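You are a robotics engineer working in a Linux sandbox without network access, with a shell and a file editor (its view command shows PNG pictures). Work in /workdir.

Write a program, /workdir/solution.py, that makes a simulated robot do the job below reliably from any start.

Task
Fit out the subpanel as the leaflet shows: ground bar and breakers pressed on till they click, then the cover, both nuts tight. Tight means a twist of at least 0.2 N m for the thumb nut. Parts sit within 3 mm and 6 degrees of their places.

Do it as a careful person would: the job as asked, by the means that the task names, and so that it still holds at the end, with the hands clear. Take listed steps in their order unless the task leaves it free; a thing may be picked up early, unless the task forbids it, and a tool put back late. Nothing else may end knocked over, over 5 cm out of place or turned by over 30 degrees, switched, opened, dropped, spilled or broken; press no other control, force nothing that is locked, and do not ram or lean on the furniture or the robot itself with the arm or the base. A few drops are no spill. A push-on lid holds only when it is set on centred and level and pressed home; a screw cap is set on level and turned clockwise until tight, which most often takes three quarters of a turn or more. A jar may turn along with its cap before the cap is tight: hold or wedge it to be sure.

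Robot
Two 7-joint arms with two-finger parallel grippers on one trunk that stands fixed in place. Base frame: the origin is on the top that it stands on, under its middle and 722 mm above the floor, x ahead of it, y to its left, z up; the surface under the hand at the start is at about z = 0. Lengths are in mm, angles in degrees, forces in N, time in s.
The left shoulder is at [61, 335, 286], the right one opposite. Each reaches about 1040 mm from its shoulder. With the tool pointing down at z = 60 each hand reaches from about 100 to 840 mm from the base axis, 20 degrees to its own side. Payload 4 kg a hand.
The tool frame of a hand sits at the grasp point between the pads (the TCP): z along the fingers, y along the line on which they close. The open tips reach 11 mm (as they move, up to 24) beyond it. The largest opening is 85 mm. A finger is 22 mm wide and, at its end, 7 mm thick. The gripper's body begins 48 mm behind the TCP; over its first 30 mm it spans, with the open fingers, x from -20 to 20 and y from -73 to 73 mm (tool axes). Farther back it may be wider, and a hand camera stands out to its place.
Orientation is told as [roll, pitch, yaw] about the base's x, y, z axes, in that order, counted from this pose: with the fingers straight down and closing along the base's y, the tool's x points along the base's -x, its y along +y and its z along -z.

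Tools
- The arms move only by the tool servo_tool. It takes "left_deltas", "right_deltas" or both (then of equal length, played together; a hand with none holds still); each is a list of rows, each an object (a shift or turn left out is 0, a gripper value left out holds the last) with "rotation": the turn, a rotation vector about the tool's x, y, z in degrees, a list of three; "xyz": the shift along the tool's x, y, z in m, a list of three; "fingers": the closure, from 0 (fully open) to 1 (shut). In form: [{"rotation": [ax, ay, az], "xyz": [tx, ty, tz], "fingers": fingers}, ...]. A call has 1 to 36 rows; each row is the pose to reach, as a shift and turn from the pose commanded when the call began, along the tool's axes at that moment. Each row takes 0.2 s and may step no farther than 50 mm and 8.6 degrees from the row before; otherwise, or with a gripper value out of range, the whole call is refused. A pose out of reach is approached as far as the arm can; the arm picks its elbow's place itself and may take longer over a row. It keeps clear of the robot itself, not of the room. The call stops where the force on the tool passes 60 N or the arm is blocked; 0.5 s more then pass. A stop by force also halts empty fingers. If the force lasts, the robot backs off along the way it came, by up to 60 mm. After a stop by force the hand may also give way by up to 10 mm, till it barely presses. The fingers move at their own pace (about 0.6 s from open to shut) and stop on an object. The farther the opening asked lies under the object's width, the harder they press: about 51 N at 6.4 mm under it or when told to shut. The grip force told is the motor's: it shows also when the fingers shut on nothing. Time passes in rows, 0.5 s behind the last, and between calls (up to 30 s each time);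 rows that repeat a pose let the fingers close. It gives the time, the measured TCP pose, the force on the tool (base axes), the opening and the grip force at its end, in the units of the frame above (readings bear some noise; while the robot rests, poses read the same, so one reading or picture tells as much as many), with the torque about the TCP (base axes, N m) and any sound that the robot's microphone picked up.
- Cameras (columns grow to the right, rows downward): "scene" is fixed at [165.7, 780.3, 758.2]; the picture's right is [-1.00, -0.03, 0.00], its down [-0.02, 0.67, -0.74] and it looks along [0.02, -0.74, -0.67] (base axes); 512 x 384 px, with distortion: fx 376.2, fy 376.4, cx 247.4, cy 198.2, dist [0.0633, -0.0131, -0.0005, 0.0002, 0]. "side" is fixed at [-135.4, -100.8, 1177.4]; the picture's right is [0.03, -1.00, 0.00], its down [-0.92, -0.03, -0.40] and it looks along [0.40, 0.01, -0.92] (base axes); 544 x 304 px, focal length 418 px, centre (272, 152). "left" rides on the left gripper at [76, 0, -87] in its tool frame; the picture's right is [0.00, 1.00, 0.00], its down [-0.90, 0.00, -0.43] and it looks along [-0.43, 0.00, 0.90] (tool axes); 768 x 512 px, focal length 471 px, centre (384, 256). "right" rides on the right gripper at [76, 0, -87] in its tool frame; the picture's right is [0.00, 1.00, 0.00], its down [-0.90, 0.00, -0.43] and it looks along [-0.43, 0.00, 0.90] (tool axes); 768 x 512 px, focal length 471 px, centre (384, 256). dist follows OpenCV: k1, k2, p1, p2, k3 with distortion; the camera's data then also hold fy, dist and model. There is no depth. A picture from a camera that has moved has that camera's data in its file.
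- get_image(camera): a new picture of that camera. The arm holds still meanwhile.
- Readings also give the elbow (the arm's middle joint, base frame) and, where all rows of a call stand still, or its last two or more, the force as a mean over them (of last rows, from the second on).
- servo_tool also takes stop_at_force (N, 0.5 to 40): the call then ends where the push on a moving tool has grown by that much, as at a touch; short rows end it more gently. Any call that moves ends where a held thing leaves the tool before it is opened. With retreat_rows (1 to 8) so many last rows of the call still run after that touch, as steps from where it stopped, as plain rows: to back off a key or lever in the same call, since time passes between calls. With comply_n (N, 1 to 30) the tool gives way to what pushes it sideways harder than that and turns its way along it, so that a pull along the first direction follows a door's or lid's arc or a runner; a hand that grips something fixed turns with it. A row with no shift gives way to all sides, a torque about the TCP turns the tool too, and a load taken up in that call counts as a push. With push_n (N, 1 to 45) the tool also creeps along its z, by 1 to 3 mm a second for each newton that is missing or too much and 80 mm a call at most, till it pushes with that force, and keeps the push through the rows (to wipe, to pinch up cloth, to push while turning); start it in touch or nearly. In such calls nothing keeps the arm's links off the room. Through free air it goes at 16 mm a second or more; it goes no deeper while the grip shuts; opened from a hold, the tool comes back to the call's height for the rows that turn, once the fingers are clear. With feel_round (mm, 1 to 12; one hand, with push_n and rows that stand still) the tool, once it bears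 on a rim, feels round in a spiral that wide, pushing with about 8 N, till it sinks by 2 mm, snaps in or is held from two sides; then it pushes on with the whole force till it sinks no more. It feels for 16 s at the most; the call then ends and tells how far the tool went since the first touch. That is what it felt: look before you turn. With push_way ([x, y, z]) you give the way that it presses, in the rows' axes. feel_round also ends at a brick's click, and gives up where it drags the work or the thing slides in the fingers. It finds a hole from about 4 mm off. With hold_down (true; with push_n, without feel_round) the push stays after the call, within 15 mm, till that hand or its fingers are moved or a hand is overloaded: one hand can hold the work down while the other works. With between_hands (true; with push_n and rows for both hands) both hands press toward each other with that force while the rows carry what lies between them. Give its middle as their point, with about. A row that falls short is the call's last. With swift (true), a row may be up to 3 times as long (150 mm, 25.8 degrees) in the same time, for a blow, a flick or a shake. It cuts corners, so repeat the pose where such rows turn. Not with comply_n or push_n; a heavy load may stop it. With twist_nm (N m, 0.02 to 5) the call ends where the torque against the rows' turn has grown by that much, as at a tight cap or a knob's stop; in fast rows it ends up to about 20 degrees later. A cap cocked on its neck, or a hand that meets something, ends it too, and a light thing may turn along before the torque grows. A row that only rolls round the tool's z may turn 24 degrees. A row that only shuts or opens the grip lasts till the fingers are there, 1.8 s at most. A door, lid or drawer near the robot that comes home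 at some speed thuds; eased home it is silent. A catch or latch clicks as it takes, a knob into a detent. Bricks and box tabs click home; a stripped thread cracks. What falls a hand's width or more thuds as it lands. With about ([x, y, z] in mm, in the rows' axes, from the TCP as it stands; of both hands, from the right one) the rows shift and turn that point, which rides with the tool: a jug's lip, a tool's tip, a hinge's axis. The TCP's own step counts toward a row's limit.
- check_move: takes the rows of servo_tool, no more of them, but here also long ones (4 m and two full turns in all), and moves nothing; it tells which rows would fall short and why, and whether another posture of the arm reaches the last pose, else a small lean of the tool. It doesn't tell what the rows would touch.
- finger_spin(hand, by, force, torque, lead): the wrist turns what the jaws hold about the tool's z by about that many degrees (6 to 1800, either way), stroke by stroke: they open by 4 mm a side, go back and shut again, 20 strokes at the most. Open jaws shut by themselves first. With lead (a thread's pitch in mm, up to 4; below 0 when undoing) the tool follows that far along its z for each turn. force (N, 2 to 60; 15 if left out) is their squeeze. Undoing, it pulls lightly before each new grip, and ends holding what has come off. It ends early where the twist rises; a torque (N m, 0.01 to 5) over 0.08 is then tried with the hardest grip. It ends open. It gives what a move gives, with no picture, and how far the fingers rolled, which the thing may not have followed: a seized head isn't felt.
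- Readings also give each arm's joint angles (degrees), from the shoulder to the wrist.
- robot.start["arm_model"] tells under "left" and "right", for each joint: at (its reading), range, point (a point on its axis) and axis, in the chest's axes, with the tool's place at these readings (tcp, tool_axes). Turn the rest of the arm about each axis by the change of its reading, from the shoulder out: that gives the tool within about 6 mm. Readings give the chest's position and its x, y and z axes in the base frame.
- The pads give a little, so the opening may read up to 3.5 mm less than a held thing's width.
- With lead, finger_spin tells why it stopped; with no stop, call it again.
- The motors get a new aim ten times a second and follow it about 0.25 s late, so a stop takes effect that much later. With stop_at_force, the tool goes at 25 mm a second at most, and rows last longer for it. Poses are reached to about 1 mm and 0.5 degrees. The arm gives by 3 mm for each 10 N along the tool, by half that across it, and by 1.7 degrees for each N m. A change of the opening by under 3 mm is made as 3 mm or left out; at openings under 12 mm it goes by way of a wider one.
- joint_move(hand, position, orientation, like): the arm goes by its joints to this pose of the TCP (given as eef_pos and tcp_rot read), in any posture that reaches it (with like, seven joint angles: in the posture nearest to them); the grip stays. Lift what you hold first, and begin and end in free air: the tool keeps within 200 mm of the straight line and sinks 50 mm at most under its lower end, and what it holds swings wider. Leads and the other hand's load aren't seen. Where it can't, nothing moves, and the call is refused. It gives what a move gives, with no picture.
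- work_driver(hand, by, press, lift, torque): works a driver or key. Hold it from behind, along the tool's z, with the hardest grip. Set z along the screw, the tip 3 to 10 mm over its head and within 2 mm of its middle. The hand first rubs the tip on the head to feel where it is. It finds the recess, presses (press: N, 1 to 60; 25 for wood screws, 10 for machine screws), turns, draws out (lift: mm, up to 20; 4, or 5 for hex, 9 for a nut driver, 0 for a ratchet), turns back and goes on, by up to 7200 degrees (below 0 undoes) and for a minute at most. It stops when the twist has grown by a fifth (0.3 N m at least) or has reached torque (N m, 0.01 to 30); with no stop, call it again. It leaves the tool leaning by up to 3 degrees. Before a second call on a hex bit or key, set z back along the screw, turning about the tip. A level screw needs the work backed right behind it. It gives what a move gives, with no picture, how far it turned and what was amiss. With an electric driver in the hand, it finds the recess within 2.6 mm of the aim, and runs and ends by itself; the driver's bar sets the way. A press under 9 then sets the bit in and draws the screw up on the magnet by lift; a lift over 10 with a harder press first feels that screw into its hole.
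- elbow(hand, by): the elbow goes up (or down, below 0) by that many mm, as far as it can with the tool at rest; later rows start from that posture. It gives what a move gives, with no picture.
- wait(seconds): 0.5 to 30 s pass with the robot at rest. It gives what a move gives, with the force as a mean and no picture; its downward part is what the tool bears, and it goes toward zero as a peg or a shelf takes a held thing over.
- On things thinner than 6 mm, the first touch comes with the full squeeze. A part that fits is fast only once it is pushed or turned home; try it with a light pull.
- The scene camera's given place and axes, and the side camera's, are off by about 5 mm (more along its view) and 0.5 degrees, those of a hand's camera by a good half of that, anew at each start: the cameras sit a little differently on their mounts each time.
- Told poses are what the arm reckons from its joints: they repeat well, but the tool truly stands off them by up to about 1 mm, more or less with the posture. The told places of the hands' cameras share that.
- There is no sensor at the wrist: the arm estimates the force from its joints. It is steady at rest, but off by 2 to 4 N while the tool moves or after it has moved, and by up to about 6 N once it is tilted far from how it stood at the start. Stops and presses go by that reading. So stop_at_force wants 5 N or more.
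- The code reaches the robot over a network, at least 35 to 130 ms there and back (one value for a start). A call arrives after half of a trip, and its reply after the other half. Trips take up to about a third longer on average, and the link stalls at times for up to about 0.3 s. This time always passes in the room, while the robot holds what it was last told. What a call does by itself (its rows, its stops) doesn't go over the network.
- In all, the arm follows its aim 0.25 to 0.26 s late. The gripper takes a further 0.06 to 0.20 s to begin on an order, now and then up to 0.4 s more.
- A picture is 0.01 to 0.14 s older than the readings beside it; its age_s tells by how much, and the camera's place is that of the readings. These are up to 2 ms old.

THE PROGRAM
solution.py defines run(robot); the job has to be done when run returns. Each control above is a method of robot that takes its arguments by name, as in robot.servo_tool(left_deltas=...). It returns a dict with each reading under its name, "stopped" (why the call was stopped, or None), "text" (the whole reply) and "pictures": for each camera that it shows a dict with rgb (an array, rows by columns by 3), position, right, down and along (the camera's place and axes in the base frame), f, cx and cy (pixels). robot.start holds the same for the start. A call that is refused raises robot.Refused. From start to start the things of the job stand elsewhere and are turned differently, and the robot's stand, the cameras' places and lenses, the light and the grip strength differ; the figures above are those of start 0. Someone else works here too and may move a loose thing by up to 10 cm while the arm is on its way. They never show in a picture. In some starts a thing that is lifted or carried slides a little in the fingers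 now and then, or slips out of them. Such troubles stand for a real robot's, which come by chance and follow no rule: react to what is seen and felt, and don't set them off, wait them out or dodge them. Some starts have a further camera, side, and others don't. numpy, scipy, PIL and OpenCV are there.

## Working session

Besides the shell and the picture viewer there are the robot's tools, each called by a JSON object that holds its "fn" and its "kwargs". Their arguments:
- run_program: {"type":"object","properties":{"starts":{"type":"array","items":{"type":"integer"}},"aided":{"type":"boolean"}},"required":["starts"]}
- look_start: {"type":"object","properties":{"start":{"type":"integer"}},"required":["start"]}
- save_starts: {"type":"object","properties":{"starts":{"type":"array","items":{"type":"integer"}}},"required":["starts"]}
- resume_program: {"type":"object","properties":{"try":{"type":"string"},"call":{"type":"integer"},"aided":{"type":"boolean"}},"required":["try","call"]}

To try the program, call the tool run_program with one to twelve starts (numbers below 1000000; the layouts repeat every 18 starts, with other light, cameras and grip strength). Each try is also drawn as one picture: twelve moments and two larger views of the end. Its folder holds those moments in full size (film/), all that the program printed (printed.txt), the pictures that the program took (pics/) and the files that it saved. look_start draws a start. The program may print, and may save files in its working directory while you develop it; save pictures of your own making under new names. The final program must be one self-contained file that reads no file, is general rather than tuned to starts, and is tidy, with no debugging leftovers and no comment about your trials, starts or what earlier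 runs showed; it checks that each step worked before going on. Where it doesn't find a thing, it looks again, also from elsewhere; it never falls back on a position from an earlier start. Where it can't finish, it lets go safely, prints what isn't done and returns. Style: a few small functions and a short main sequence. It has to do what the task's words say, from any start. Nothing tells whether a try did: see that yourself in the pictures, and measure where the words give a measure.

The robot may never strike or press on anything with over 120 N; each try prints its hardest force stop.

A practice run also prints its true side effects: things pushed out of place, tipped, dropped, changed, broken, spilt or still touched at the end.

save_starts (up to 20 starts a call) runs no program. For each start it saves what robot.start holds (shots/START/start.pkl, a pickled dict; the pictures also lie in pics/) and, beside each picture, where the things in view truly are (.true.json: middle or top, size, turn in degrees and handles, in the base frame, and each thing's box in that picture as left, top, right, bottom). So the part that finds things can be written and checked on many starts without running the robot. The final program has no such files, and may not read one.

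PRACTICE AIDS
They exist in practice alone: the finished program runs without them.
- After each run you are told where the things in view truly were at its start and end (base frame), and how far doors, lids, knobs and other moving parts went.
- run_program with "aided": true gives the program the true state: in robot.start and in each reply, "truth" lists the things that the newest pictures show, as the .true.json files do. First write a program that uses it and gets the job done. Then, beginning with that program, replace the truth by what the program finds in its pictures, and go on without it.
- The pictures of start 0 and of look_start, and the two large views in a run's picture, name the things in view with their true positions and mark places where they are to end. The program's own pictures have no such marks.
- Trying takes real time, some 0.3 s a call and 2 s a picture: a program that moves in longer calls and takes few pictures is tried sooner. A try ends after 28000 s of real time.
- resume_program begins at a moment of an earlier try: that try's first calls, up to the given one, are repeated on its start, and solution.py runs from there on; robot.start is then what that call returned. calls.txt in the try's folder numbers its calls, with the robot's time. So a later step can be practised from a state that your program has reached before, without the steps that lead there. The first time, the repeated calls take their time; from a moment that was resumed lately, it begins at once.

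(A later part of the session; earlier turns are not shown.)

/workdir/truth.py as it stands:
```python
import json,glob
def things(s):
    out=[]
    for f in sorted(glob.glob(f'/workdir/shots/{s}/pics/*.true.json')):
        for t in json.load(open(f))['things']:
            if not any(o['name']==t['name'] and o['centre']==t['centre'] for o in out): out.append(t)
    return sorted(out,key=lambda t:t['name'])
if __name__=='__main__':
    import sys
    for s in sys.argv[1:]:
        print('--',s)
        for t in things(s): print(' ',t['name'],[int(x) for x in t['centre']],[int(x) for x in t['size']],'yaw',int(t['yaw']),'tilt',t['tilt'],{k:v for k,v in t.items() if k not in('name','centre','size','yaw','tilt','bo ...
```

```bash
cd /workdir; python3 truth.py 6 7 8 9 10 11 12 13 14 15 16 17 | sed -e 's/ amp breaker//' -e 's/\[24, 72, 74\]//' -e 's/\[27, 27, 17\]//' -e 's/\[420, 193, 265\]//' -e 's/\[290, 170, 24\]//' -e 's/\[120, 16, 32\]//' -e 's/\[150, 234, 12\]//' -e 's/\[50, 72, 74\]//' -e 's/tilt 90//' -e 's/, /,/g' | tr '\n' ';' | sed 's/--/\n--/g'; echo; python3 -c "
import pickle
for s in range(18):
    d=pickle.load(open(f'shots/{s}/start.pkl','rb'))
    print(s,d['left_eef_pos'],d['left_tcp_rot'],d['right_eef_pos'],d['right_tcp_rot'],d['chest position'],[ (c,p['rgb'].shape[:2],p['f'],p['position'].astype(int).tolist()) for c,p in d['pictures'].items() if c in('scene',)], d['pictures']['left']['f'], d['pictures']['left']['rgb'].shape)
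"
```

```text
-- 6;  batten rest [369,-195,6]  yaw -81 tilt 0 ;  fifteen [153,557,12]  yaw -74  ;  fifteen [110,217,12]  yaw -9  ;  fifteen [584,408,12]  yaw 88  ;  forty [410,658,25]  yaw -90  ;  ground bar [462,125,8]  yaw 43 tilt 96 ;  panel cover [321,-248,21]  yaw -78 tilt 3 ;  subpanel leaflet [646,62,133]  yaw -90 tilt 0 ;  thumb nut [165,296,9]  yaw -122 tilt 0 ;  thumb nut [343,310,9]  yaw -4 tilt 0 ;  twenty [264,644,12]  yaw -6  ;  twenty [105,441,12]  yaw -162  ;  twenty [406,392,12]  yaw 167  ;
-- 7;  fifteen [382,352,12]  yaw -52  ;  fifteen [477,182,12]  yaw 96  ;  fifteen [501,106,12]  yaw 173  ;  forty [355,469,25]  yaw -168  ;  ground bar [99,179,8]  yaw 126 tilt 96 ;  panel cover [265,-302,23]  yaw 106 tilt 4 ;  subpanel leaflet [677,-50,133]  yaw -89 tilt 0 ;  thumb nut [275,538,9]  yaw -119 tilt 0 ;  thumb nut [366,234,9]  yaw -19 tilt 0 ;  twenty [528,290,12]  yaw -115  ;  twenty [260,181,37]  yaw -85 tilt 0 ;  twenty [219,408,12]  yaw -23  ;
-- 8;  fifteen [575,152,12]  yaw -109  ;  fifteen [112,202,12]  yaw -68  ;  fifteen [368,340,12]  yaw 90  ;  forty [183,-45,25]  yaw -110  ;  ground bar [253,99,8]  yaw 159 tilt 96 ;  panel cover [881,-68,19]  yaw 3 tilt 3 ;  subpanel leaflet [651,336,133]  yaw -4 tilt 0 ;  thumb nut [98,10,9]  yaw -92 tilt 0 ;  thumb nut [80,-117,9]  yaw 165 tilt 0 ;  twenty [118,-202,12]  yaw 167  ;  twenty [406,-226,12]  yaw -66  ;  twenty [375,65,12]  yaw -83  ;
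-- 9;  fifteen [218,219,12]  yaw -20  ;  fifteen [486,77,12]  yaw 4  ;  fifteen [382,184,12]  yaw 76  ;  forty [211,356,25]  yaw 167  ;  ground bar [163,72,8]  yaw -50 tilt 96 ;  panel cover [297,-412,24]  yaw -159 tilt 8 ;  subpanel leaflet [678,-39,133]  yaw -91 tilt 0 ;  thumb nut [326,292,9]  yaw 165 tilt 0 ;  thumb nut [298,150,9]  yaw 164 tilt 0 ;  twenty [333,407,12]  yaw -6  ;  twenty [477,-195,12]  yaw -126  ;  twenty [515,177,12]  yaw 83  ;
-- 10;  batten rest [502,-457,6]  yaw -53 tilt 0 ;  fifteen [134,-15,12]  yaw -166  ;  fifteen [106,208,12]  yaw -17  ;  fifteen [-81,-115,12]  yaw -25  ;  forty [-36,166,25]  yaw 164  ;  ground bar [318,64,8]  yaw -31 tilt 96 ;  panel cover [486,-492,24]  yaw -95 tilt 4 ;  subpanel leaflet [650,10,133]  yaw -47 tilt 0 ;  thumb nut [267,1,9]  yaw -61 tilt 0 ;  thumb nut [130,-166,9]  yaw 159 tilt 0 ;  twenty [305,202,12]  yaw -137  ;  twenty [181,114,12]  yaw -70  ;  twenty [428,-64,12]  yaw 72  ;
-- 11;  batten rest [338,-577,6]  yaw -94 tilt 0 ;  fifteen [159,71,12]  yaw 89  ;  fifteen [452,-319,12]  yaw -146  ;  fifteen [536,109,12]  yaw 104  ;  forty [261,68,25]  yaw -83  ;  ground bar [459,-115,8]  yaw -55 tilt 96 ;  panel cover [268,-649,21]  yaw -54 tilt 3 ;  subpanel leaflet [665,-306,133]  yaw -94 tilt 0 ;  thumb nut [133,-90,9]  yaw 67 tilt 0 ;  thumb nut [486,-4,9]  yaw -22 tilt 0 ;  twenty [148,201,12]  yaw 95  ;  twenty [369,27,12]  yaw 141  ;  twenty [450,231,12]  yaw -21  ;
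-- 12;  batten rest [285,-416,6]  yaw -87 tilt 0 ;  fifteen [472,81,12]  yaw -51  ;  fifteen [263,85,37]  yaw -96 tilt 0 ;  fifteen [172,357,12]  yaw 175  ;  forty [346,332,25]  yaw 7  ;  ground bar [519,295,8]  yaw -136 tilt 96 ;  panel cover [283,-515,22]  yaw -28 tilt 4 ;  subpanel leaflet [660,-117,133]  yaw -95 tilt 0 ;  thumb nut [348,421,9]  yaw 133 tilt 0 ;  thumb nut [227,262,9]  yaw 174 tilt 0 ;  twenty [150,170,12]  yaw 159  ;  twenty [169,-128,37]  yaw -2 tilt 0 ;  twenty [324,151,12]  yaw -60  ;
-- 13;  fifteen [97,147,12]  yaw 141  ;  fifteen [386,204,12]  yaw -33  ;  fifteen [431,388,12]  yaw 41  ;  forty [288,469,25]  yaw -85  ;  ground bar [565,191,8]  yaw -148 tilt 96 ;  panel cover [320,-398,24]  yaw 38 tilt 0 ;  subpanel leaflet [655,-124,133]  yaw -78 tilt 0 ;  thumb nut [416,55,9]  yaw 140 tilt 0 ;  thumb nut [282,205,9]  yaw 142 tilt 0 ;  twenty [237,353,12]  yaw 34  ;  twenty [202,104,37]  yaw -82 tilt 0 ;  twenty [456,-75,12]  yaw -6  ;
-- 14;  fifteen [280,59,12]  yaw 11  ;  fifteen [432,-29,12]  yaw 123  ;  fifteen [237,186,12]  yaw -60  ;  forty [422,-279,25]  yaw -115  ;  ground bar [428,82,8]  yaw 180 tilt 96 ;  panel cover [882,-202,24]  yaw -82 tilt 1 ;  subpanel leaflet [680,298,133]  yaw -7 tilt 0 ;  thumb nut [445,-190,9]  yaw -95 tilt 0 ;  thumb nut [357,-147,9]  yaw 118 tilt 0 ;  twenty [288,-277,12]  yaw -101  ;  twenty [684,102,12]  yaw 173  ;  twenty [126,-68,12]  yaw 153  ;
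-- 15;  batten rest [241,-59,6]  yaw -75 tilt 0 ;  fifteen [451,401,12]  yaw -105  ;  fifteen [412,487,12]  yaw 150  ;  fifteen [448,652,12]  yaw -39  ;  forty [177,693,25]  yaw 108  ;  ground bar [568,468,8]  yaw 35 tilt 96 ;  panel cover [247,-28,24]  yaw -173 tilt 0 ;  subpanel leaflet [644,125,133]  yaw -82 tilt 0 ;  thumb nut [66,497,9]  yaw -22 tilt 0 ;  thumb nut [115,558,9]  yaw -72 tilt 0 ;  twenty [257,451,12]  yaw 153  ;  twenty [445,211,12]  yaw -75  ;  twenty [284,563,12]  yaw 97  ;
-- 16;  fifteen [477,455,12]  yaw 158  ;  fifteen [359,352,12]  yaw -153  ;  fifteen [441,236,12]  yaw -18  ;  forty [542,356,25]  yaw 86  ;  ground bar [192,433,8]  yaw -107 tilt 96 ;  panel cover [344,-420,21]  yaw -38 tilt 4 ;  subpanel leaflet [658,32,133]  yaw -84 tilt 0 ;  thumb nut [364,479,9]  yaw 139 tilt 0 ;  thumb nut [350,246,9]  yaw 112 tilt 0 ;  twenty [146,223,12]  yaw -60  ;  twenty [434,159,12]  yaw -116  ;  twenty [460,-31,12]  yaw 98  ;
-- 17;  fifteen [327,81,12]  yaw -17  ;  fifteen [148,72,12]  yaw 6  ;  fifteen [447,63,12]  yaw -111  ;  forty [140,-94,25]  yaw 43  ;  ground bar [229,208,8]  yaw -84 tilt 96 ;  panel cover [927,-162,24]  yaw -56 tilt 2 ;  subpanel leaflet [685,290,133]  yaw -5 tilt 0 ;  thumb nut [311,6,9]  yaw 33 tilt 0 ;  thumb nut [360,-74,9]  yaw -175 tilt 0 ;  twenty [312,-252,12]  yaw -132  ;  twenty [336,215,12]  yaw 112  ;  twenty [503,-204,12]  yaw 163  ;
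0 [431.7, 157.4, 362.4] [0.0, 0.0, 0.0] [470.5, -272.0, 347.4] [0.1, -0.1, 0.1] [0.2, -0.0, 285.8] [('scene', (384, 512), 376.2, [165, 780, 758])] 471.4 (512, 768, 3)
1 [436.9, 142.1, 331.5] [0.0, 0.0, 0.0] [433.4, -153.4, 338.2] [0.0, 0.0, 0.0] [0.0, -0.0, 285.8] [('scene', (384, 512), 424.0, [681, 446, 884])] 471.4 (512, 768, 3)
2 [422.5, 182.0, 336.0] [0.0, 0.0, 0.1] [427.9, -168.0, 280.1] [0.0, 0.0, 0.1] [-0.1, -0.1, 285.8] [('scene', (384, 512), 389.3, [650, -555, 1037])] 471.4 (512, 768, 3)
3 [459.1, 26.1, 359.8] [-0.1, 0.0, 0.1] [453.0, -393.0, 289.3] [0.0, 0.0, 0.1] [0.0, 0.2, 285.9] [('scene', (384, 512), 388.6, [-235, 350, 737])] 471.4 (512, 768, 3)
4 [502.5, 400.8, 298.3] [0.0, -0.1, -0.1] [365.3, -90.2, 345.5] [0.0, 0.0, 0.0] [-0.1, 0.1, 285.7] [('scene', (384, 512), 375.6, [615, -760, 745])] 471.4 (512, 768, 3)
5 [422.1, 182.3, 329.6] [0.0, 0.1, 0.0] [408.6, -210.9, 372.5] [0.0, 0.0, 0.0] [-0.1, -0.0, 285.9] [('scene', (384, 512), 383.7, [581, -896, 752])] 471.4 (512, 768, 3)
6 [338.9, 468.5, 368.9] [0.0, 0.0, 0.0] [452.3, 83.4, 308.5] [0.0, 0.0, 0.1] [0.2, -0.1, 286.0] [('scene', (384, 512), 367.0, [-62, 857, 912])] 471.4 (512, 768, 3)
7 [404.7, 462.7, 367.7] [0.0, 0.0, 0.0] [375.3, 21.7, 377.3] [0.0, 0.0, 0.0] [0.0, 0.0, 285.7] [('scene', (384, 512), 351.7, [683, -416, 961])] 471.4 (512, 768, 3)
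8 [532.5, 281.5, 277.1] [0.0, -0.1, 0.0] [424.6, -177.2, 287.2] [0.1, -0.1, 0.0] [-0.0, -0.1, 285.8] [('scene', (384, 512), 359.8, [-123, -228, 999])] 471.4 (512, 768, 3)
9 [460.3, 287.6, 353.6] [-0.1, 0.0, 0.0] [452.1, -83.1, 330.4] [0.0, 0.0, 0.0] [-0.1, 0.1, 285.9] [('scene', (384, 512), 394.6, [312, 732, 828])] 471.4 (512, 768, 3)
10 [363.9, 95.5, 350.2] [0.0, 0.0, 0.0] [395.7, -236.0, 341.8] [-0.1, -0.1, -0.1] [-0.1, 0.0, 285.8] [('scene', (384, 512), 385.5, [726, -864, 773])] 471.4 (512, 768, 3)
11 [542.2, -33.7, 284.4] [0.0, 0.0, 0.0] [333.7, -316.1, 364.8] [0.0, -0.1, 0.0] [0.1, 0.1, 285.9] [('scene', (384, 512), 334.5, [-136, 355, 957])] 471.4 (512, 768, 3)
12 [453.7, 299.6, 295.5] [0.0, 0.0, 0.1] [446.7, -107.8, 274.0] [0.0, 0.0, 0.0] [0.1, 0.0, 285.7] [('scene', (384, 512), 392.4, [-202, -564, 1047])] 471.4 (512, 768, 3)
13 [448.9, 417.0, 302.4] [0.0, 0.1, -0.3] [454.4, -69.1, 366.0] [0.0, 0.0, 0.0] [-0.0, -0.0, 285.8] [('scene', (384, 512), 518.2, [-428, 419, 1277])] 471.4 (512, 768, 3)
14 [450.7, 94.0, 285.4] [-0.1, 0.0, 0.2] [469.1, -348.2, 289.9] [-0.1, -0.1, 0.0] [-0.1, 0.2, 286.0] [('scene', (384, 512), 419.0, [1125, -332, 903])] 471.4 (512, 768, 3)
15 [64.4, 801.0, 278.0] [0.0, 0.0, 0.0] [373.5, 41.5, 332.7] [0.1, 0.0, 0.2] [-0.0, -0.1, 286.0] [('scene', (384, 512), 518.2, [496, 1491, 832])] 471.4 (512, 768, 3)
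16 [387.5, 493.1, 296.4] [0.0, 0.0, 0.0] [372.7, 56.0, 250.7] [0.0, -0.1, 0.1] [0.0, 0.2, 285.6] [('scene', (384, 512), 518.2, [147, 1194, 898])] 471.4 (512, 768, 3)
17 [425.0, 175.8, 318.7] [0.0, 0.0, 0.0] [408.4, -211.1, 357.3] [0.1, 0.0, -0.1] [0.1, 0.1, 285.9] [('scene', (384, 512), 517.1, [1437, -635, 1089])] 471.4 (512, 768, 3)
```

```bash
cd /workdir; python3 -c "
import cv2,numpy as np
ims=[cv2.resize(cv2.imread(f'shots/{i}/pics/000_scene.png'),(400,300),interpolation=cv2.INTER_AREA) for i in range(18)]
ims+= [np.zeros_like(ims[0])]*2
cv2.imwrite(f'v/scene.png',np.vstack([np.hstack(ims[4*j:4*j+4]) for j in range(5)]))
"
```

```text
(no output)
```

View /workdir/v/scene.png

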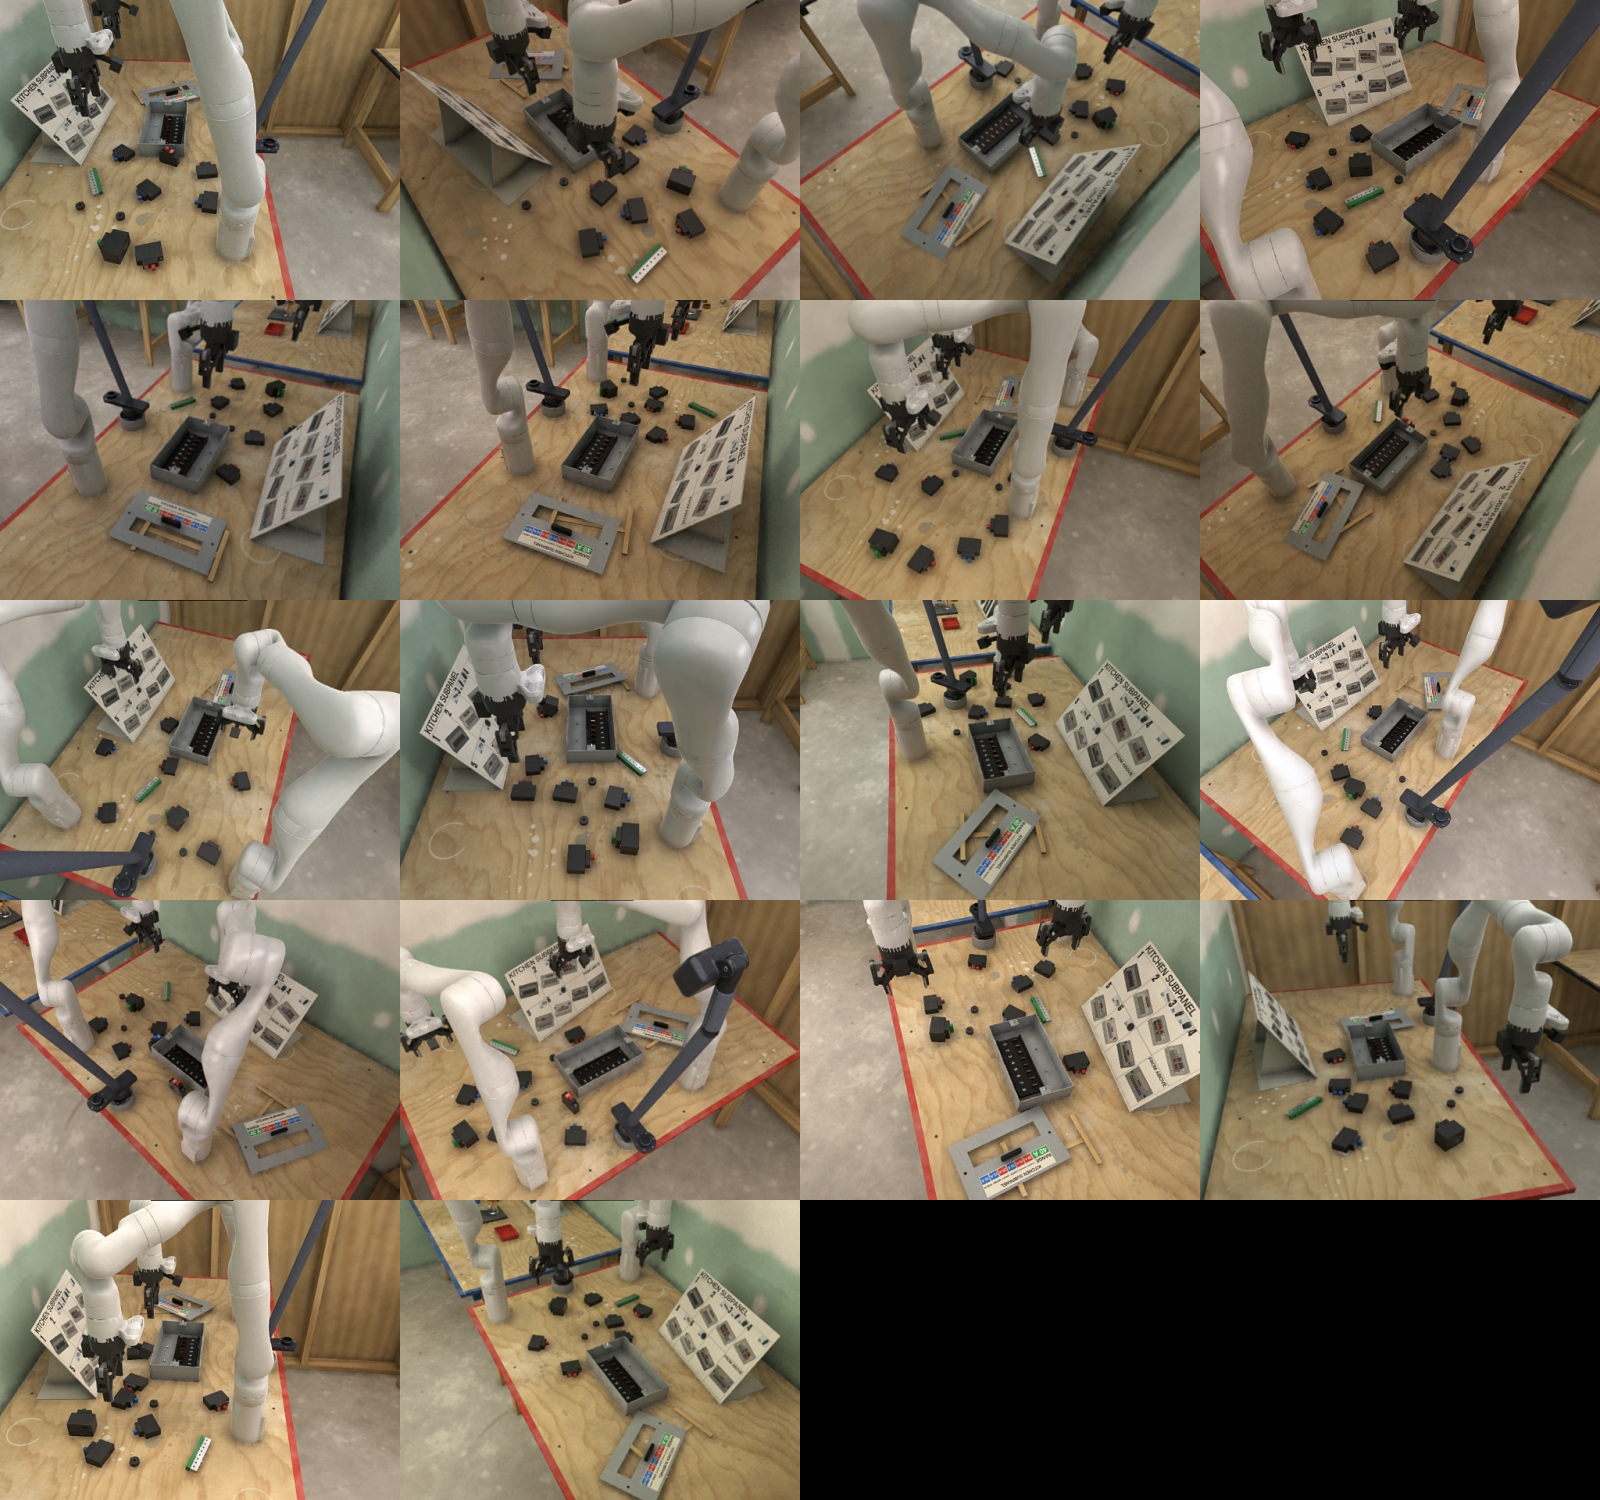

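```bash
cd /workdir; cat > xlib.py <<'E'
import numpy as np, cv2, pickle, os, sys, time
from scipy.spatial.transform import Rotation as Rot
R0=np.diag([-1.,1,-1])
def rpy(r,p,y): return Rot.from_euler('xyz',[r,p,y],degrees=True).as_matrix()@R0
def to_rpy(R): return Rot.from_matrix(R@R0).as_euler('xyz',degrees=True)
class X:
    def __init__(s,robot):
        s.r=robot; s.last=robot.start; s.n=0
    def pose(s,h): return np.array(s.last[h+'_eef_pos'],float), rpy(*s.last[h+'_tcp_rot'])
    def go(s,h,p,R,f=None,step=40,ang=7.5,**kw):
        p=np.array(p,float)
        for it in range(10):
            p0,Ra=s.pose(h)
            d=Ra.T@(p-p0); rv=Rot.from_matrix(Ra.T@R).as_rotvec(degrees=True)
            n=max(1,int(np.ceil(max(np.linalg.norm(d)/step,np.linalg.norm(rv)/ang))))
            rows=[dict(xyz=(d*(i+1)/n/1000).tolist(),rotation=(rv*(i+1)/n).tolist()) for i in range(min(n,36))]
            if f is not None:
                for r in rows: r['fingers']=f
            s.last=s.r.servo_tool(**{h+'_deltas':rows},**kw)
            if n<=36 or s.last['stopped']: break
        p1,R1=s.pose(h)
        print('go',h,p.round(1),'err',(p1-p).round(1),Rot.from_matrix(R1.T@R).as_rotvec(degrees=True).round(1),'F',s.last[h+'_contact_force'],'w',s.last[h+'_width'],'stop',s.last['stopped'],'t',s.last['time_s'])
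        return s.last
    def snap(s,cam,name):
        r=s.r.get_image(camera=cam)
        pic=r['pictures'][cam]
        pickle.dump(dict(pic=pic,reply={k:v for k,v in r.items() if k!='pictures'}),open(name+'.pkl','wb'))
        cv2.imwrite(name+'.png',pic['rgb'][...,::-1])
        return pic
E
cat xlib.py > solution.py; cat >> solution.py <<'E'
def run(robot):
    x=X(robot)
    print(os.getcwd(), sys.version, [a for a in dir(robot) if not a.startswith('_')])
    r=x.go('right',[400,-195,260],rpy(0,-35,0))
    print(r['text']); print(list(r.keys()), list(r.get('pictures',{}).keys()))
    x.snap('right','leaf_all')
    for i,(y,z,xx) in enumerate([(-80,260,540),(-200,260,535),(-320,260,530),(-320,150,480),(-200,150,485),(-80,150,490)]):
        x.go('right',[xx,y,z],rpy(0,-35,0)); x.snap('right',f'leaf{i}')
    x.go('right',[300,-190,230],rpy(0,25,0)); x.snap('right','box0')
    x.go('right',[260,-190,160],rpy(0,0,0)); x.snap('right','box1')
    x.go('right',[320,-480,230],rpy(0,25,0)); x.snap('right','cover0')
    x.go('left',[500,103,100],rpy(0,0,0)); x.snap('left','bar0')
    x.go('left',[330,146,100],rpy(0,0,0)); x.snap('left','brk0')
    x.go('left',[270,0,140],rpy(0,0,0)); x.snap('left','brk1')
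    print(robot.get_image(camera='scene')['text'])
E
```

```text
(no output)
```

{"fn": "run_program", "kwargs": {"starts": [0], "aided": true}}

```text
start 0: the program ran to its end; ended at 24 s after 27 calls; force stops 0; side effects: none; picture: runs/002_start0/film.png
truly, at the start (base frame, mm): panel cover middle [303.0, -480.0, 24.0], turned 26.0 degrees; forty amp breaker middle [394.0, 351.0, 25.0], turned 162.0 degrees; twenty amp breaker middle [270.0, -8.0, 37.0], turned 68.0 degrees; twenty amp breaker middle [134.0, 32.0, 12.0], turned 96.0 degrees; fifteen amp breaker middle [453.0, -34.0, 12.0], turned -130.0 degrees; twenty amp breaker middle [288.0, 377.0, 12.0], turned -79.0 degrees; fifteen amp breaker middle [134.0, 181.0, 12.0], turned 170.0 degrees; fifteen amp breaker middle [333.0, 146.0, 12.0], turned -135.0 degrees; ground bar middle [516.0, 103.0, 8.0], turned 116.0 degrees; thumb nut middle [531.0, 210.0, 9.0], turned -15.0 degrees; thumb nut middle [397.0, 245.0, 9.0], turned -66.0 degrees; subpanel leaflet middle [670.0, -195.0, 133.0], turned -94.0 degrees; batten rest middle [364.0, -507.0, 6.0], turned -63.0 degrees
truly, at the end (base frame, mm): panel cover middle [303.0, -480.0, 24.0], turned 26.0 degrees; forty amp breaker middle [394.0, 351.0, 25.0], turned 162.0 degrees; twenty amp breaker middle [270.0, -8.0, 37.0], turned 68.0 degrees; twenty amp breaker middle [134.0, 32.0, 12.0], turned 96.0 degrees; fifteen amp breaker middle [453.0, -34.0, 12.0], turned -130.0 degrees; twenty amp breaker middle [288.0, 377.0, 12.0], turned -79.0 degrees; fifteen amp breaker middle [134.0, 181.0, 12.0], turned 170.0 degrees; fifteen amp breaker middle [333.0, 146.0, 12.0], turned -135.0 degrees; ground bar middle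 [516.0, 103.0, 8.0], turned 116.0 degrees; thumb nut middle [531.0, 210.0, 9.0], turned -15.0 degrees; thumb nut middle [397.0, 245.0, 9.0], turned -66.0 degrees; batten rest middle [364.0, -507.0, 6.0], turned -63.0 degrees; subpanel leaflet middle [670.0, -195.0, 133.0], turned -94.0 degrees
.1, -0.4, -1.6] w 85.3 stop None t 1.7
time_s: 1.7
left_eef_pos: [431.7, 157.4, 362.2]
left_tcp_rot: [0.0, 0.0, 0.0]
left_contact_force: [0.0, 0.5, -0.3]
left_torque: [-0.1, -0.01, -0.06]
left_width: 85.3
left_grip_force: 0.0
left_joint angles: [8.2, 14.7, -22.1, 80.4, 5.5, 86.0, 149.9]
left_elbow: [164.0, 320.9, 693.0]
right_eef_pos: [400.0, -195.2, 259.9]
right_tcp_rot: [-0.1, -35.0, 0.1]
right_contact_force: [1.1, -0.4, -1.6]
right_torque: [0.16, 0.07, 0.19]
right_width: 85.3
right_grip_force: 0.1
right_joint angles: [-68.9, 9.6, -113.1, 131.3, 56.8, 38.8, 95.9]
right_elbow: [70.0, -394.9, 702.1]
right joints allow a turn about the tool's z of: [280.0, -100.0]
chest position: [0.2, -0.0, 285.8]
chest axes: [[1.0, 0.0, 0.0], [0.0, 1.0, 0.0], [0.0, 0.0, 1.0]]
['stopped', 'text', 'time_s', 'left_eef_pos', 'left_tcp_rot', 'left_contact_force', 'left_torque', 'left_width', 'left_grip_force', 'left_joint angles', 'left_elbow', 'right_eef_pos', 'right_tcp_rot', 'right_contact_force', 'right_torque', 'right_width', 'right_grip_force', 'right_joint angles', 'right_elbow', "right joints allow a turn about the tool's z of", 'chest position', 'chest axes', 'truth', 'pictures'] []
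go right [540. -80. 260.] err [ 0.   0.1 -0.6] [-0.2 -0.1  0. ] F [-0.8, 0.4, -0.7] w 85.3 stop None t 4.2
go right [ 535. -200.  260.] err [-0.6 -0.8  0.5] [ 0.4  0.  -0.2] F [-2.3, -1.4, -0.8] w 85.3 stop None t 5.7
go right [ 530. -320.  260.] err [0.7 8.7 0.1] [-1.3  0.1 -0.3] F [-0.9, 0.7, -1.7] w 85.3 stop None t 8.5
go right [ 480. -320.  150.] err [ 46.    8.9 100.5] [-1.2  0.1 -0.3] F [-0.1, -0.3, -1.6] w 85.3 stop None t 9.3
go right [ 485. -200.  150.] err [ 0.7 -0.1 -0.8] [-0.4  0.4 -0.1] F [-0.2, -1.0, -1.7] w 85.3 stop None t 10.9
go right [490. -80. 150.] err [0.2 0.4 0. ] [-0.  -0.2  0.2] F [-1.2, -0.8, -3.4] w 85.3 stop None t 12.5
go right [ 300. -190.  230.] err [-0.1  0.1  0.3] [0.4 0.4 0.2] F [-0.3, 1.5, -1.9] w 85.3 stop None t 14.7
go right [ 260. -190.  160.] err [-0.6 -1.   0.1] [-0.2 -0.6 -0.2] F [-1.4, 0.8, -1.6] w 85.3 stop None t 16.1
go right [ 320. -480.  230.] err [-42.  196.5 -47. ] [-0.4 16.7 -0.5] F [-2.3, 0.4, -0.6] w 85.3 stop None t 18.3
go left [500. 103. 100.] err [ 0.6 -0.6 -0.3] [ 0.  -0.1  0. ] F [1.5, 1.7, -0.9] w 85.3 stop None t 20.3
go left [330. 146. 100.] err [-1.2  0.3  0.1] [0.  0.2 0. ] F [1.2, 1.9, 2.0] w 85.3 stop None t 21.9
go left [270.   0. 140.] err [ 0.4 -0.9  0.4] [ 0.1 -0.   0.1] F [0.0, 0.6, -1.9] w 85.3 stop None t 23.6
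taken
```

```bash
cd /workdir; ls -R runs/002_start0 | head -70; head -c 700 runs/002_start0/printed.txt; cat runs/002_start0/calls.txt | cut -c1-260
```

```text
runs/002_start0:
bar0.pkl
bar0.png
box0.pkl
box0.png
box1.pkl
box1.png
brk0.pkl
brk0.png
brk1.pkl
brk1.png
calls.txt
cover0.pkl
cover0.png
film
film.png
leaf0.pkl
leaf0.png
leaf1.pkl
leaf1.png
leaf2.pkl
leaf2.png
leaf3.pkl
leaf3.png
leaf4.pkl
leaf4.png
leaf5.pkl
leaf5.png
leaf_all.pkl
leaf_all.png
pics
printed.txt
solution.py

runs/002_start0/film:
00_0s.png
01_6s.png
02_6s.png
03_11s.png
04_11s.png
05_16s.png
06_16s.png
07_22s.png
08_22s.png
09_24s.png
10_24s.png
11_24s.png

runs/002_start0/pics:
000_left.json
000_left.png
000_right.json
000_right.png
000_scene.json
000_scene.png
000_side.json
000_side.png
002_right.json
002_right.png
004_right.json
004_right.png
007_right.json
007_right.png
009_right.json
009_right.png
011_right.json
011_right.png
014_right.json
014_right.png
016_right.json
/workdir/runs/002_start0 3.13.15 (main, Aug  5 2026, 12:25:43) [GCC 15.3.0] ['Refused', 'start']
go right [ 400. -195.  260.] err [ 0.  -0.2 -0.1] [-0.   0.   0.1] F [1.1, -0.4, -1.6] w 85.3 stop None t 1.7
time_s: 1.7
left_eef_pos: [431.7, 157.4, 362.2]
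left_tcp_rot: [0.0, 0.0, 0.0]
left_contact_force: [0.0, 0.5, -0.3]
left_torque: [-0.1, -0.01, -0.06]
left_width: 85.3
left_grip_force: 0.0
left_joint angles: [8.2, 14.7, -22.1, 80.4, 5.5, 86.0, 149.9]
left_elbow: [164.0, 320.9, 693.0]
right_eef_pos: [400.0, -195.2, 259.9]
right_tcp_rot: [-0.1, -35.0, 0.1]
right_contact_force: [1.1, -0.4, -1.6]
right_torque: [0.16, 0.07, 0.19]
right_width: 85.3
right_grip_force: 0.1
right_joint angles: [-68.91 1.7 s servo_tool
2 1.7 s get_image
3 4.2 s servo_tool
4 4.3 s get_image
5 5.7 s servo_tool
6 5.7 s get_image
7 8.5 s servo_tool
8 8.5 s get_image
9 9.3 s servo_tool
10 9.4 s get_image
11 10.9 s servo_tool
12 10.9 s get_image
13 12.5 s servo_tool
14 12.5 s get_image
15 14.7 s servo_tool
16 14.8 s get_image
17 16.1 s servo_tool
18 16.2 s get_image
19 18.3 s servo_tool
20 18.3 s get_image
21 20.3 s servo_tool
22 20.4 s get_image
23 21.9 s servo_tool
24 22.0 s get_image
25 23.6 s servo_tool
26 23.6 s get_image
27 23.7 s get_image
```

```bash
cd /workdir; cat > mont.py <<'E'
import cv2,numpy as np,sys
def mont(files,out,cols=2,scale=1.0,rot=False,gamma=1.0):
    ims=[]
    for f in files:
        im=cv2.imread(f) if isinstance(f,str) else f
        if rot: im=im[::-1,::-1]
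        if scale!=1: im=cv2.resize(im,None,fx=scale,fy=scale,interpolation=cv2.INTER_AREA if scale<1 else cv2.INTER_CUBIC)
        if gamma!=1: im=(255*(im/255.)**gamma).astype(np.uint8)
        ims.append(im)
    h=max(i.shape[0] for i in ims); w=max(i.shape[1] for i in ims)
    ims=[cv2.copyMakeBorder(i,0,h-i.shape[0],0,w-i.shape[1],cv2.BORDER_CONSTANT) for i in ims]
    while len(ims)%cols: ims.append(np.zeros_like(ims[0]))
    cv2.imwrite(out,np.vstack([np.hstack(ims[j:j+cols]) for j in range(0,len(ims),cols)]))
if __name__=='__main__':
    import argparse
    a=argparse.ArgumentParser(); a.add_argument('files',nargs='+'); a.add_argument('-c',type=int,default=2); a.add_argument('-s',type=float,default=1); a.add_argument('-r',action='store_true'); a.add_argument('-g',type=float,default=1); a.add_argument('-o',default='/workdir/v/m.png')
    a=a.parse_args(); mont(a.files,a.o,a.c,a.s,a.r,a.g)
E
cd runs/002_start0; python3 ../../mont.py leaf0.png leaf1.png leaf5.png leaf4.png -r; python3 ../../mont.py box0.png box1.png bar0.png brk0.png brk1.png leaf_all.png -r -g 0.7 -o /workdir/v/m2.png
```

```text
(no output)
```

View /workdir/v/m.png

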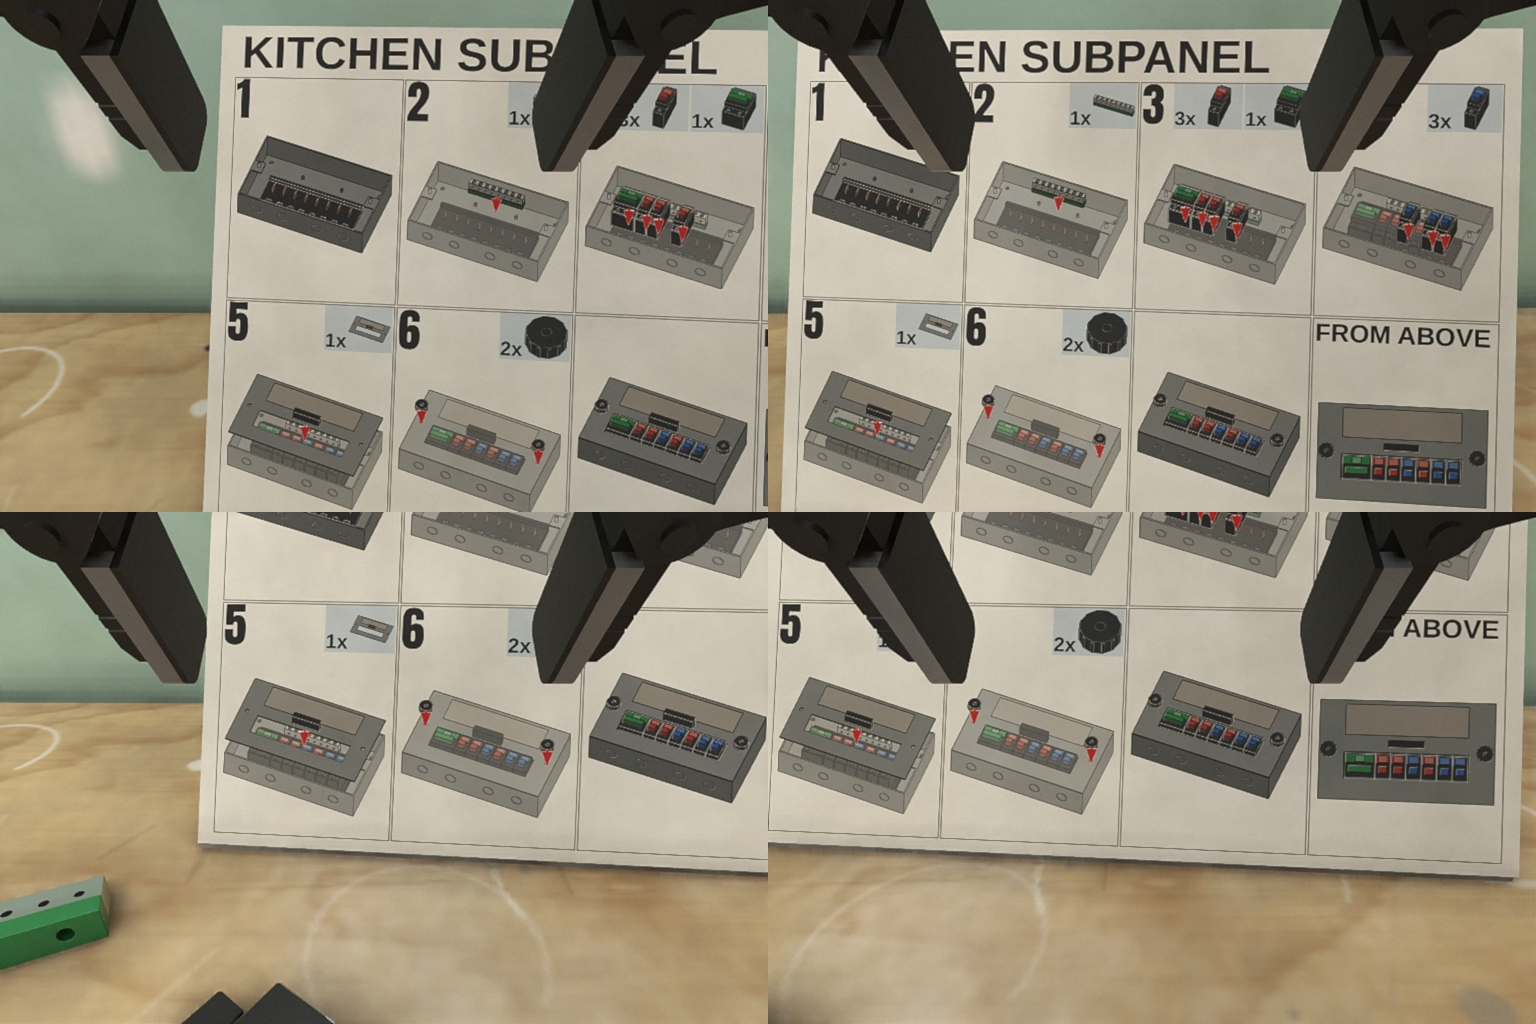

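View /workdir/v/m2.png

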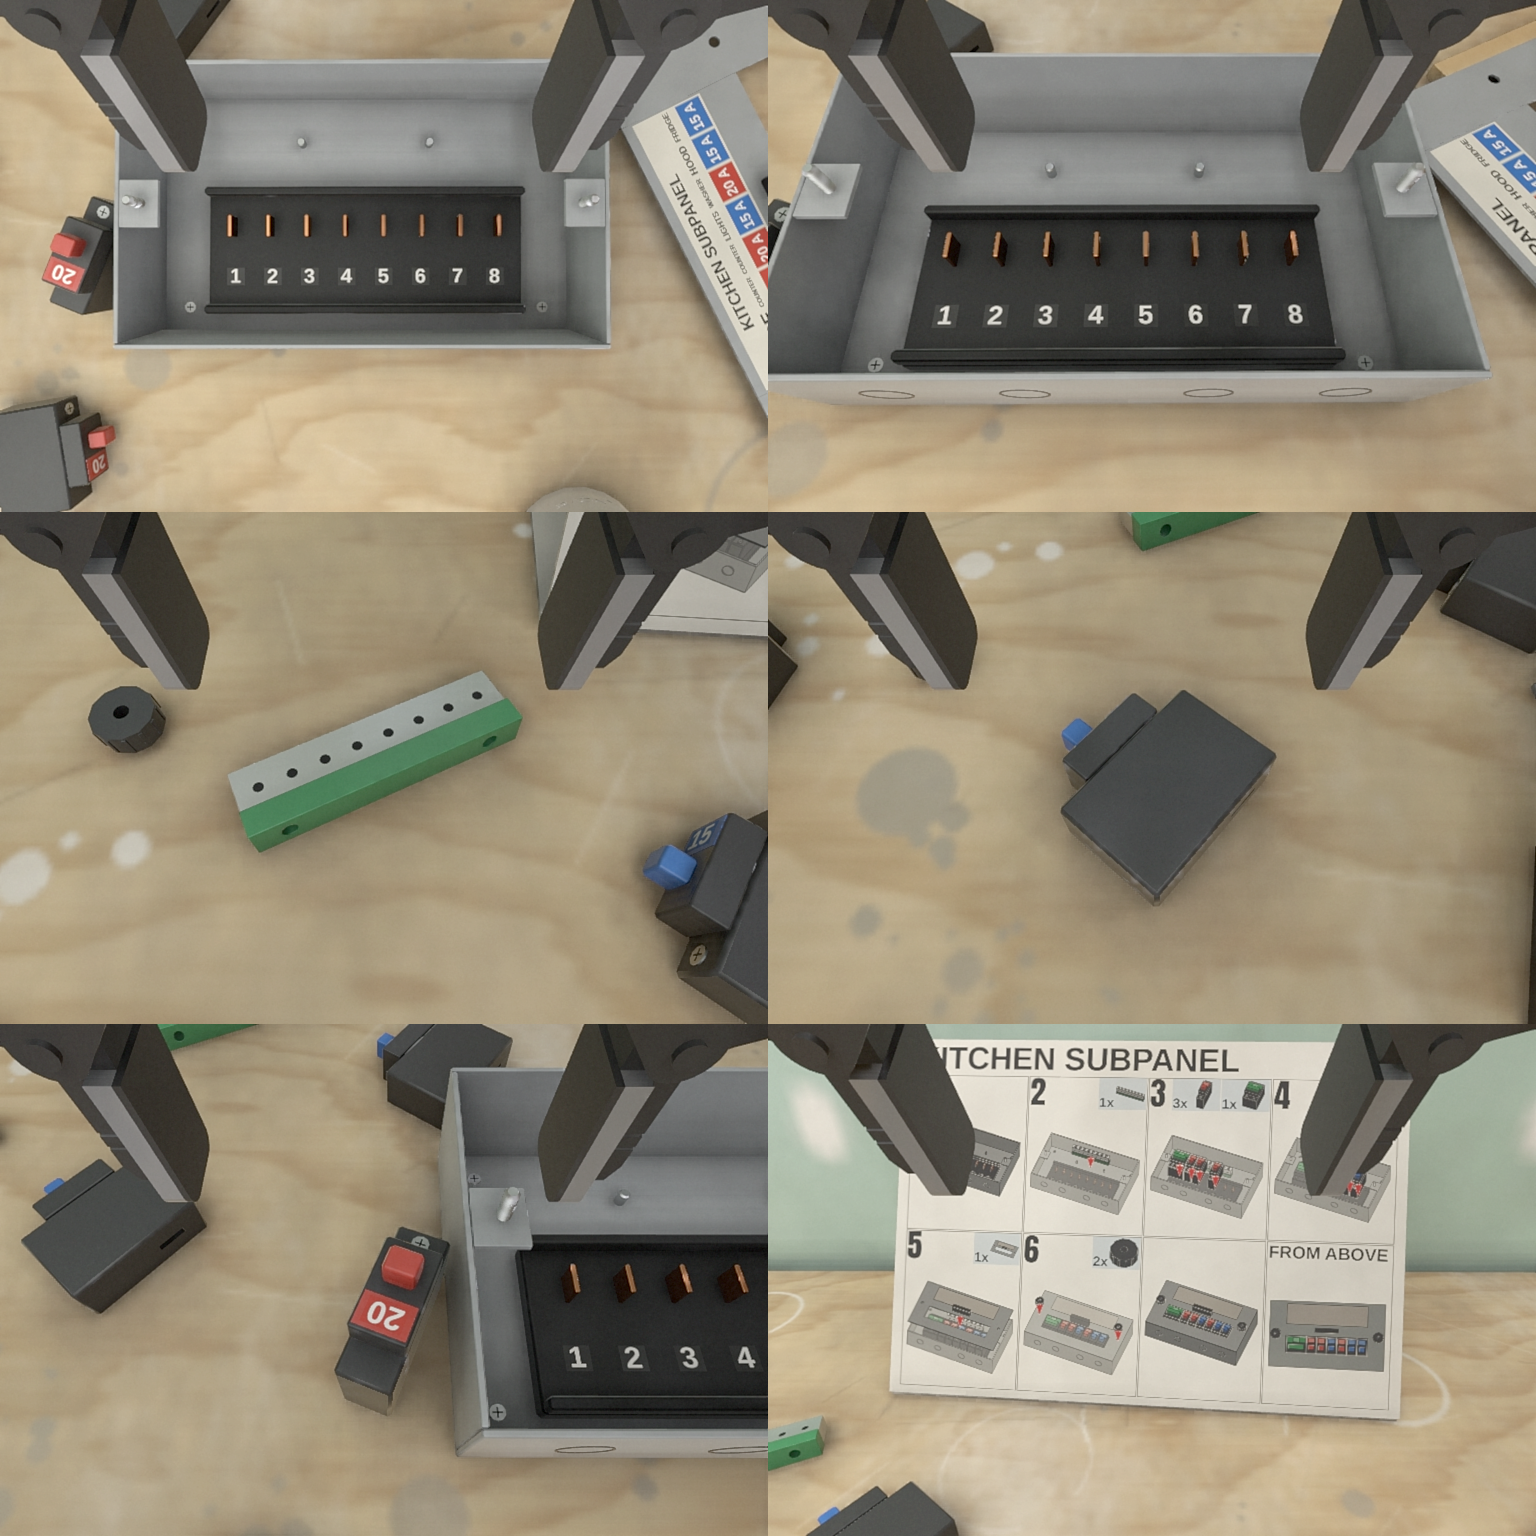

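{"fn": "save_starts", "kwargs": {"starts": [18,19,20,26,33,35,36,54,1000,1001]}}

```text
shots/18: start.pkl, pics/000_scene.true.json, pics/000_right.true.json, pics/000_left.true.json, pics/000_side.true.json
shots/19: start.pkl, pics/000_scene.true.json, pics/000_right.true.json, pics/000_left.true.json, pics/000_side.true.json
shots/20: start.pkl, pics/000_scene.true.json, pics/000_right.true.json, pics/000_left.true.json, pics/000_side.true.json
shots/26: start.pkl, pics/000_scene.true.json, pics/000_right.true.json, pics/000_left.true.json, pics/000_side.true.json
shots/33: start.pkl, pics/000_scene.true.json, pics/000_right.true.json, pics/000_left.true.json, pics/000_side.true.json
shots/35: start.pkl, pics/000_scene.true.json, pics/000_right.true.json, pics/000_left.true.json, pics/000_side.true.json
shots/36: start.pkl, pics/000_scene.true.json, pics/000_right.true.json, pics/000_left.true.json, pics/000_side.true.json
shots/54: start.pkl, pics/000_scene.true.json, pics/000_right.true.json, pics/000_left.true.json, pics/000_side.true.json
shots/1000: start.pkl, pics/000_scene.true.json, pics/000_right.true.json, pics/000_left.true.json, pics/000_side.true.json
shots/1001: start.pkl, pics/000_scene.true.json, pics/000_right.true.json, pics/000_left.true.json, pics/000_side.true.json
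```

```bash
cd /workdir
python3 - <<'E'
import pickle
from truth import things
for s in [0,18,36,54,1,19,8,26,15,33,17,35,10,1000,11,1001]:
    d=pickle.load(open(f'shots/{s}/start.pkl','rb'))
    T=things(s)
    print(s,list(d['pictures']),d['left_eef_pos'],[(t['name'][:6],[int(x) for x in t['centre'][:2]],int(t['yaw'])) for t in T if t['name'][:5] in('forty','groun','panel','subpa')])
E
```

```text
0 ['scene', 'right', 'left', 'side'] [431.7, 157.4, 362.4] [('forty ', [394, 351], 162), ('ground', [516, 103], 116), ('panel ', [303, -480], 26), ('subpan', [670, -195], -94)]
18 ['scene', 'right', 'left', 'side'] [444.8, 117.2, 285.9] [('forty ', [394, 351], 162), ('ground', [516, 103], 116), ('panel ', [303, -480], 26), ('subpan', [670, -195], -94)]
36 ['scene', 'right', 'left', 'side'] [365.8, 88.5, 366.6] [('forty ', [394, 351], 162), ('ground', [516, 103], 116), ('panel ', [303, -480], 26), ('subpan', [670, -195], -94)]
54 ['scene', 'right', 'left', 'side'] [418.9, 189.3, 352.2] [('forty ', [394, 351], 162), ('ground', [516, 103], 116), ('panel ', [303, -480], 26), ('subpan', [670, -195], -94)]
1 ['scene', 'right', 'left', 'side'] [436.9, 142.1, 331.5] [('forty ', [145, 196], 20), ('ground', [400, 313], -176), ('panel ', [217, -579], 138), ('subpan', [546, -290], -80)]
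19 ['scene', 'right', 'left', 'side'] [438.6, 140.8, 352.5] [('forty ', [145, 196], 20), ('ground', [400, 313], -176), ('panel ', [217, -579], 138), ('subpan', [546, -290], -80)]
8 ['scene', 'right', 'left', 'side'] [532.5, 281.5, 277.1] [('forty ', [183, -45], -110), ('ground', [253, 99], 159), ('panel ', [881, -68], 3), ('subpan', [651, 336], -4)]
26 ['scene', 'right', 'left', 'side'] [487.1, 241.3, 327.7] [('forty ', [183, -45], -110), ('ground', [253, 99], 159), ('panel ', [881, -68], 3), ('subpan', [651, 336], -4)]
15 ['scene', 'right', 'left', 'side'] [64.4, 801.0, 278.0] [('forty ', [177, 693], 108), ('ground', [568, 468], 35), ('panel ', [247, -28], -173), ('subpan', [644, 125], -82)]
33 ['scene', 'right', 'left', 'side'] [62.1, 675.1, 377.6] [('forty ', [177, 693], 108), ('ground', [568, 468], 35), ('panel ', [247, -28], -173), ('subpan', [644, 125], -82)]
17 ['scene', 'right', 'left', 'side'] [425.0, 175.8, 318.7] [('forty ', [140, -94], 43), ('ground', [229, 208], -84), ('panel ', [927, -162], -56), ('subpan', [685, 290], -5)]
35 ['scene', 'right', 'left', 'side'] [356.8, 120.1, 367.1] [('forty ', [140, -94], 43), ('ground', [229, 208], -84), ('panel ', [927, -162], -56)]
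10 ['scene', 'right', 'left', 'side'] [363.9, 95.5, 350.2] [('forty ', [-36, 166], 164), ('ground', [318, 64], -31), ('panel ', [486, -492], -95), ('subpan', [650, 10], -47)]
1000 ['scene', 'right', 'left', 'side'] [536.4, 80.7, 305.8] [('forty ', [-36, 166], 164), ('ground', [318, 64], -31), ('panel ', [486, -492], -95), ('subpan', [650, 10], -47)]
11 ['scene', 'right', 'left', 'side'] [542.2, -33.7, 284.4] [('forty ', [261, 68], -83), ('ground', [459, -115], -55), ('panel ', [268, -649], -54), ('subpan', [665, -306], -94)]
1001 ['scene', 'right', 'left', 'side'] [459.3, -18.1, 380.8] [('forty ', [261, 67], -83), ('ground', [459, -115], -55), ('panel ', [268, -650], -54), ('subpan', [665, -306], -94)]
```

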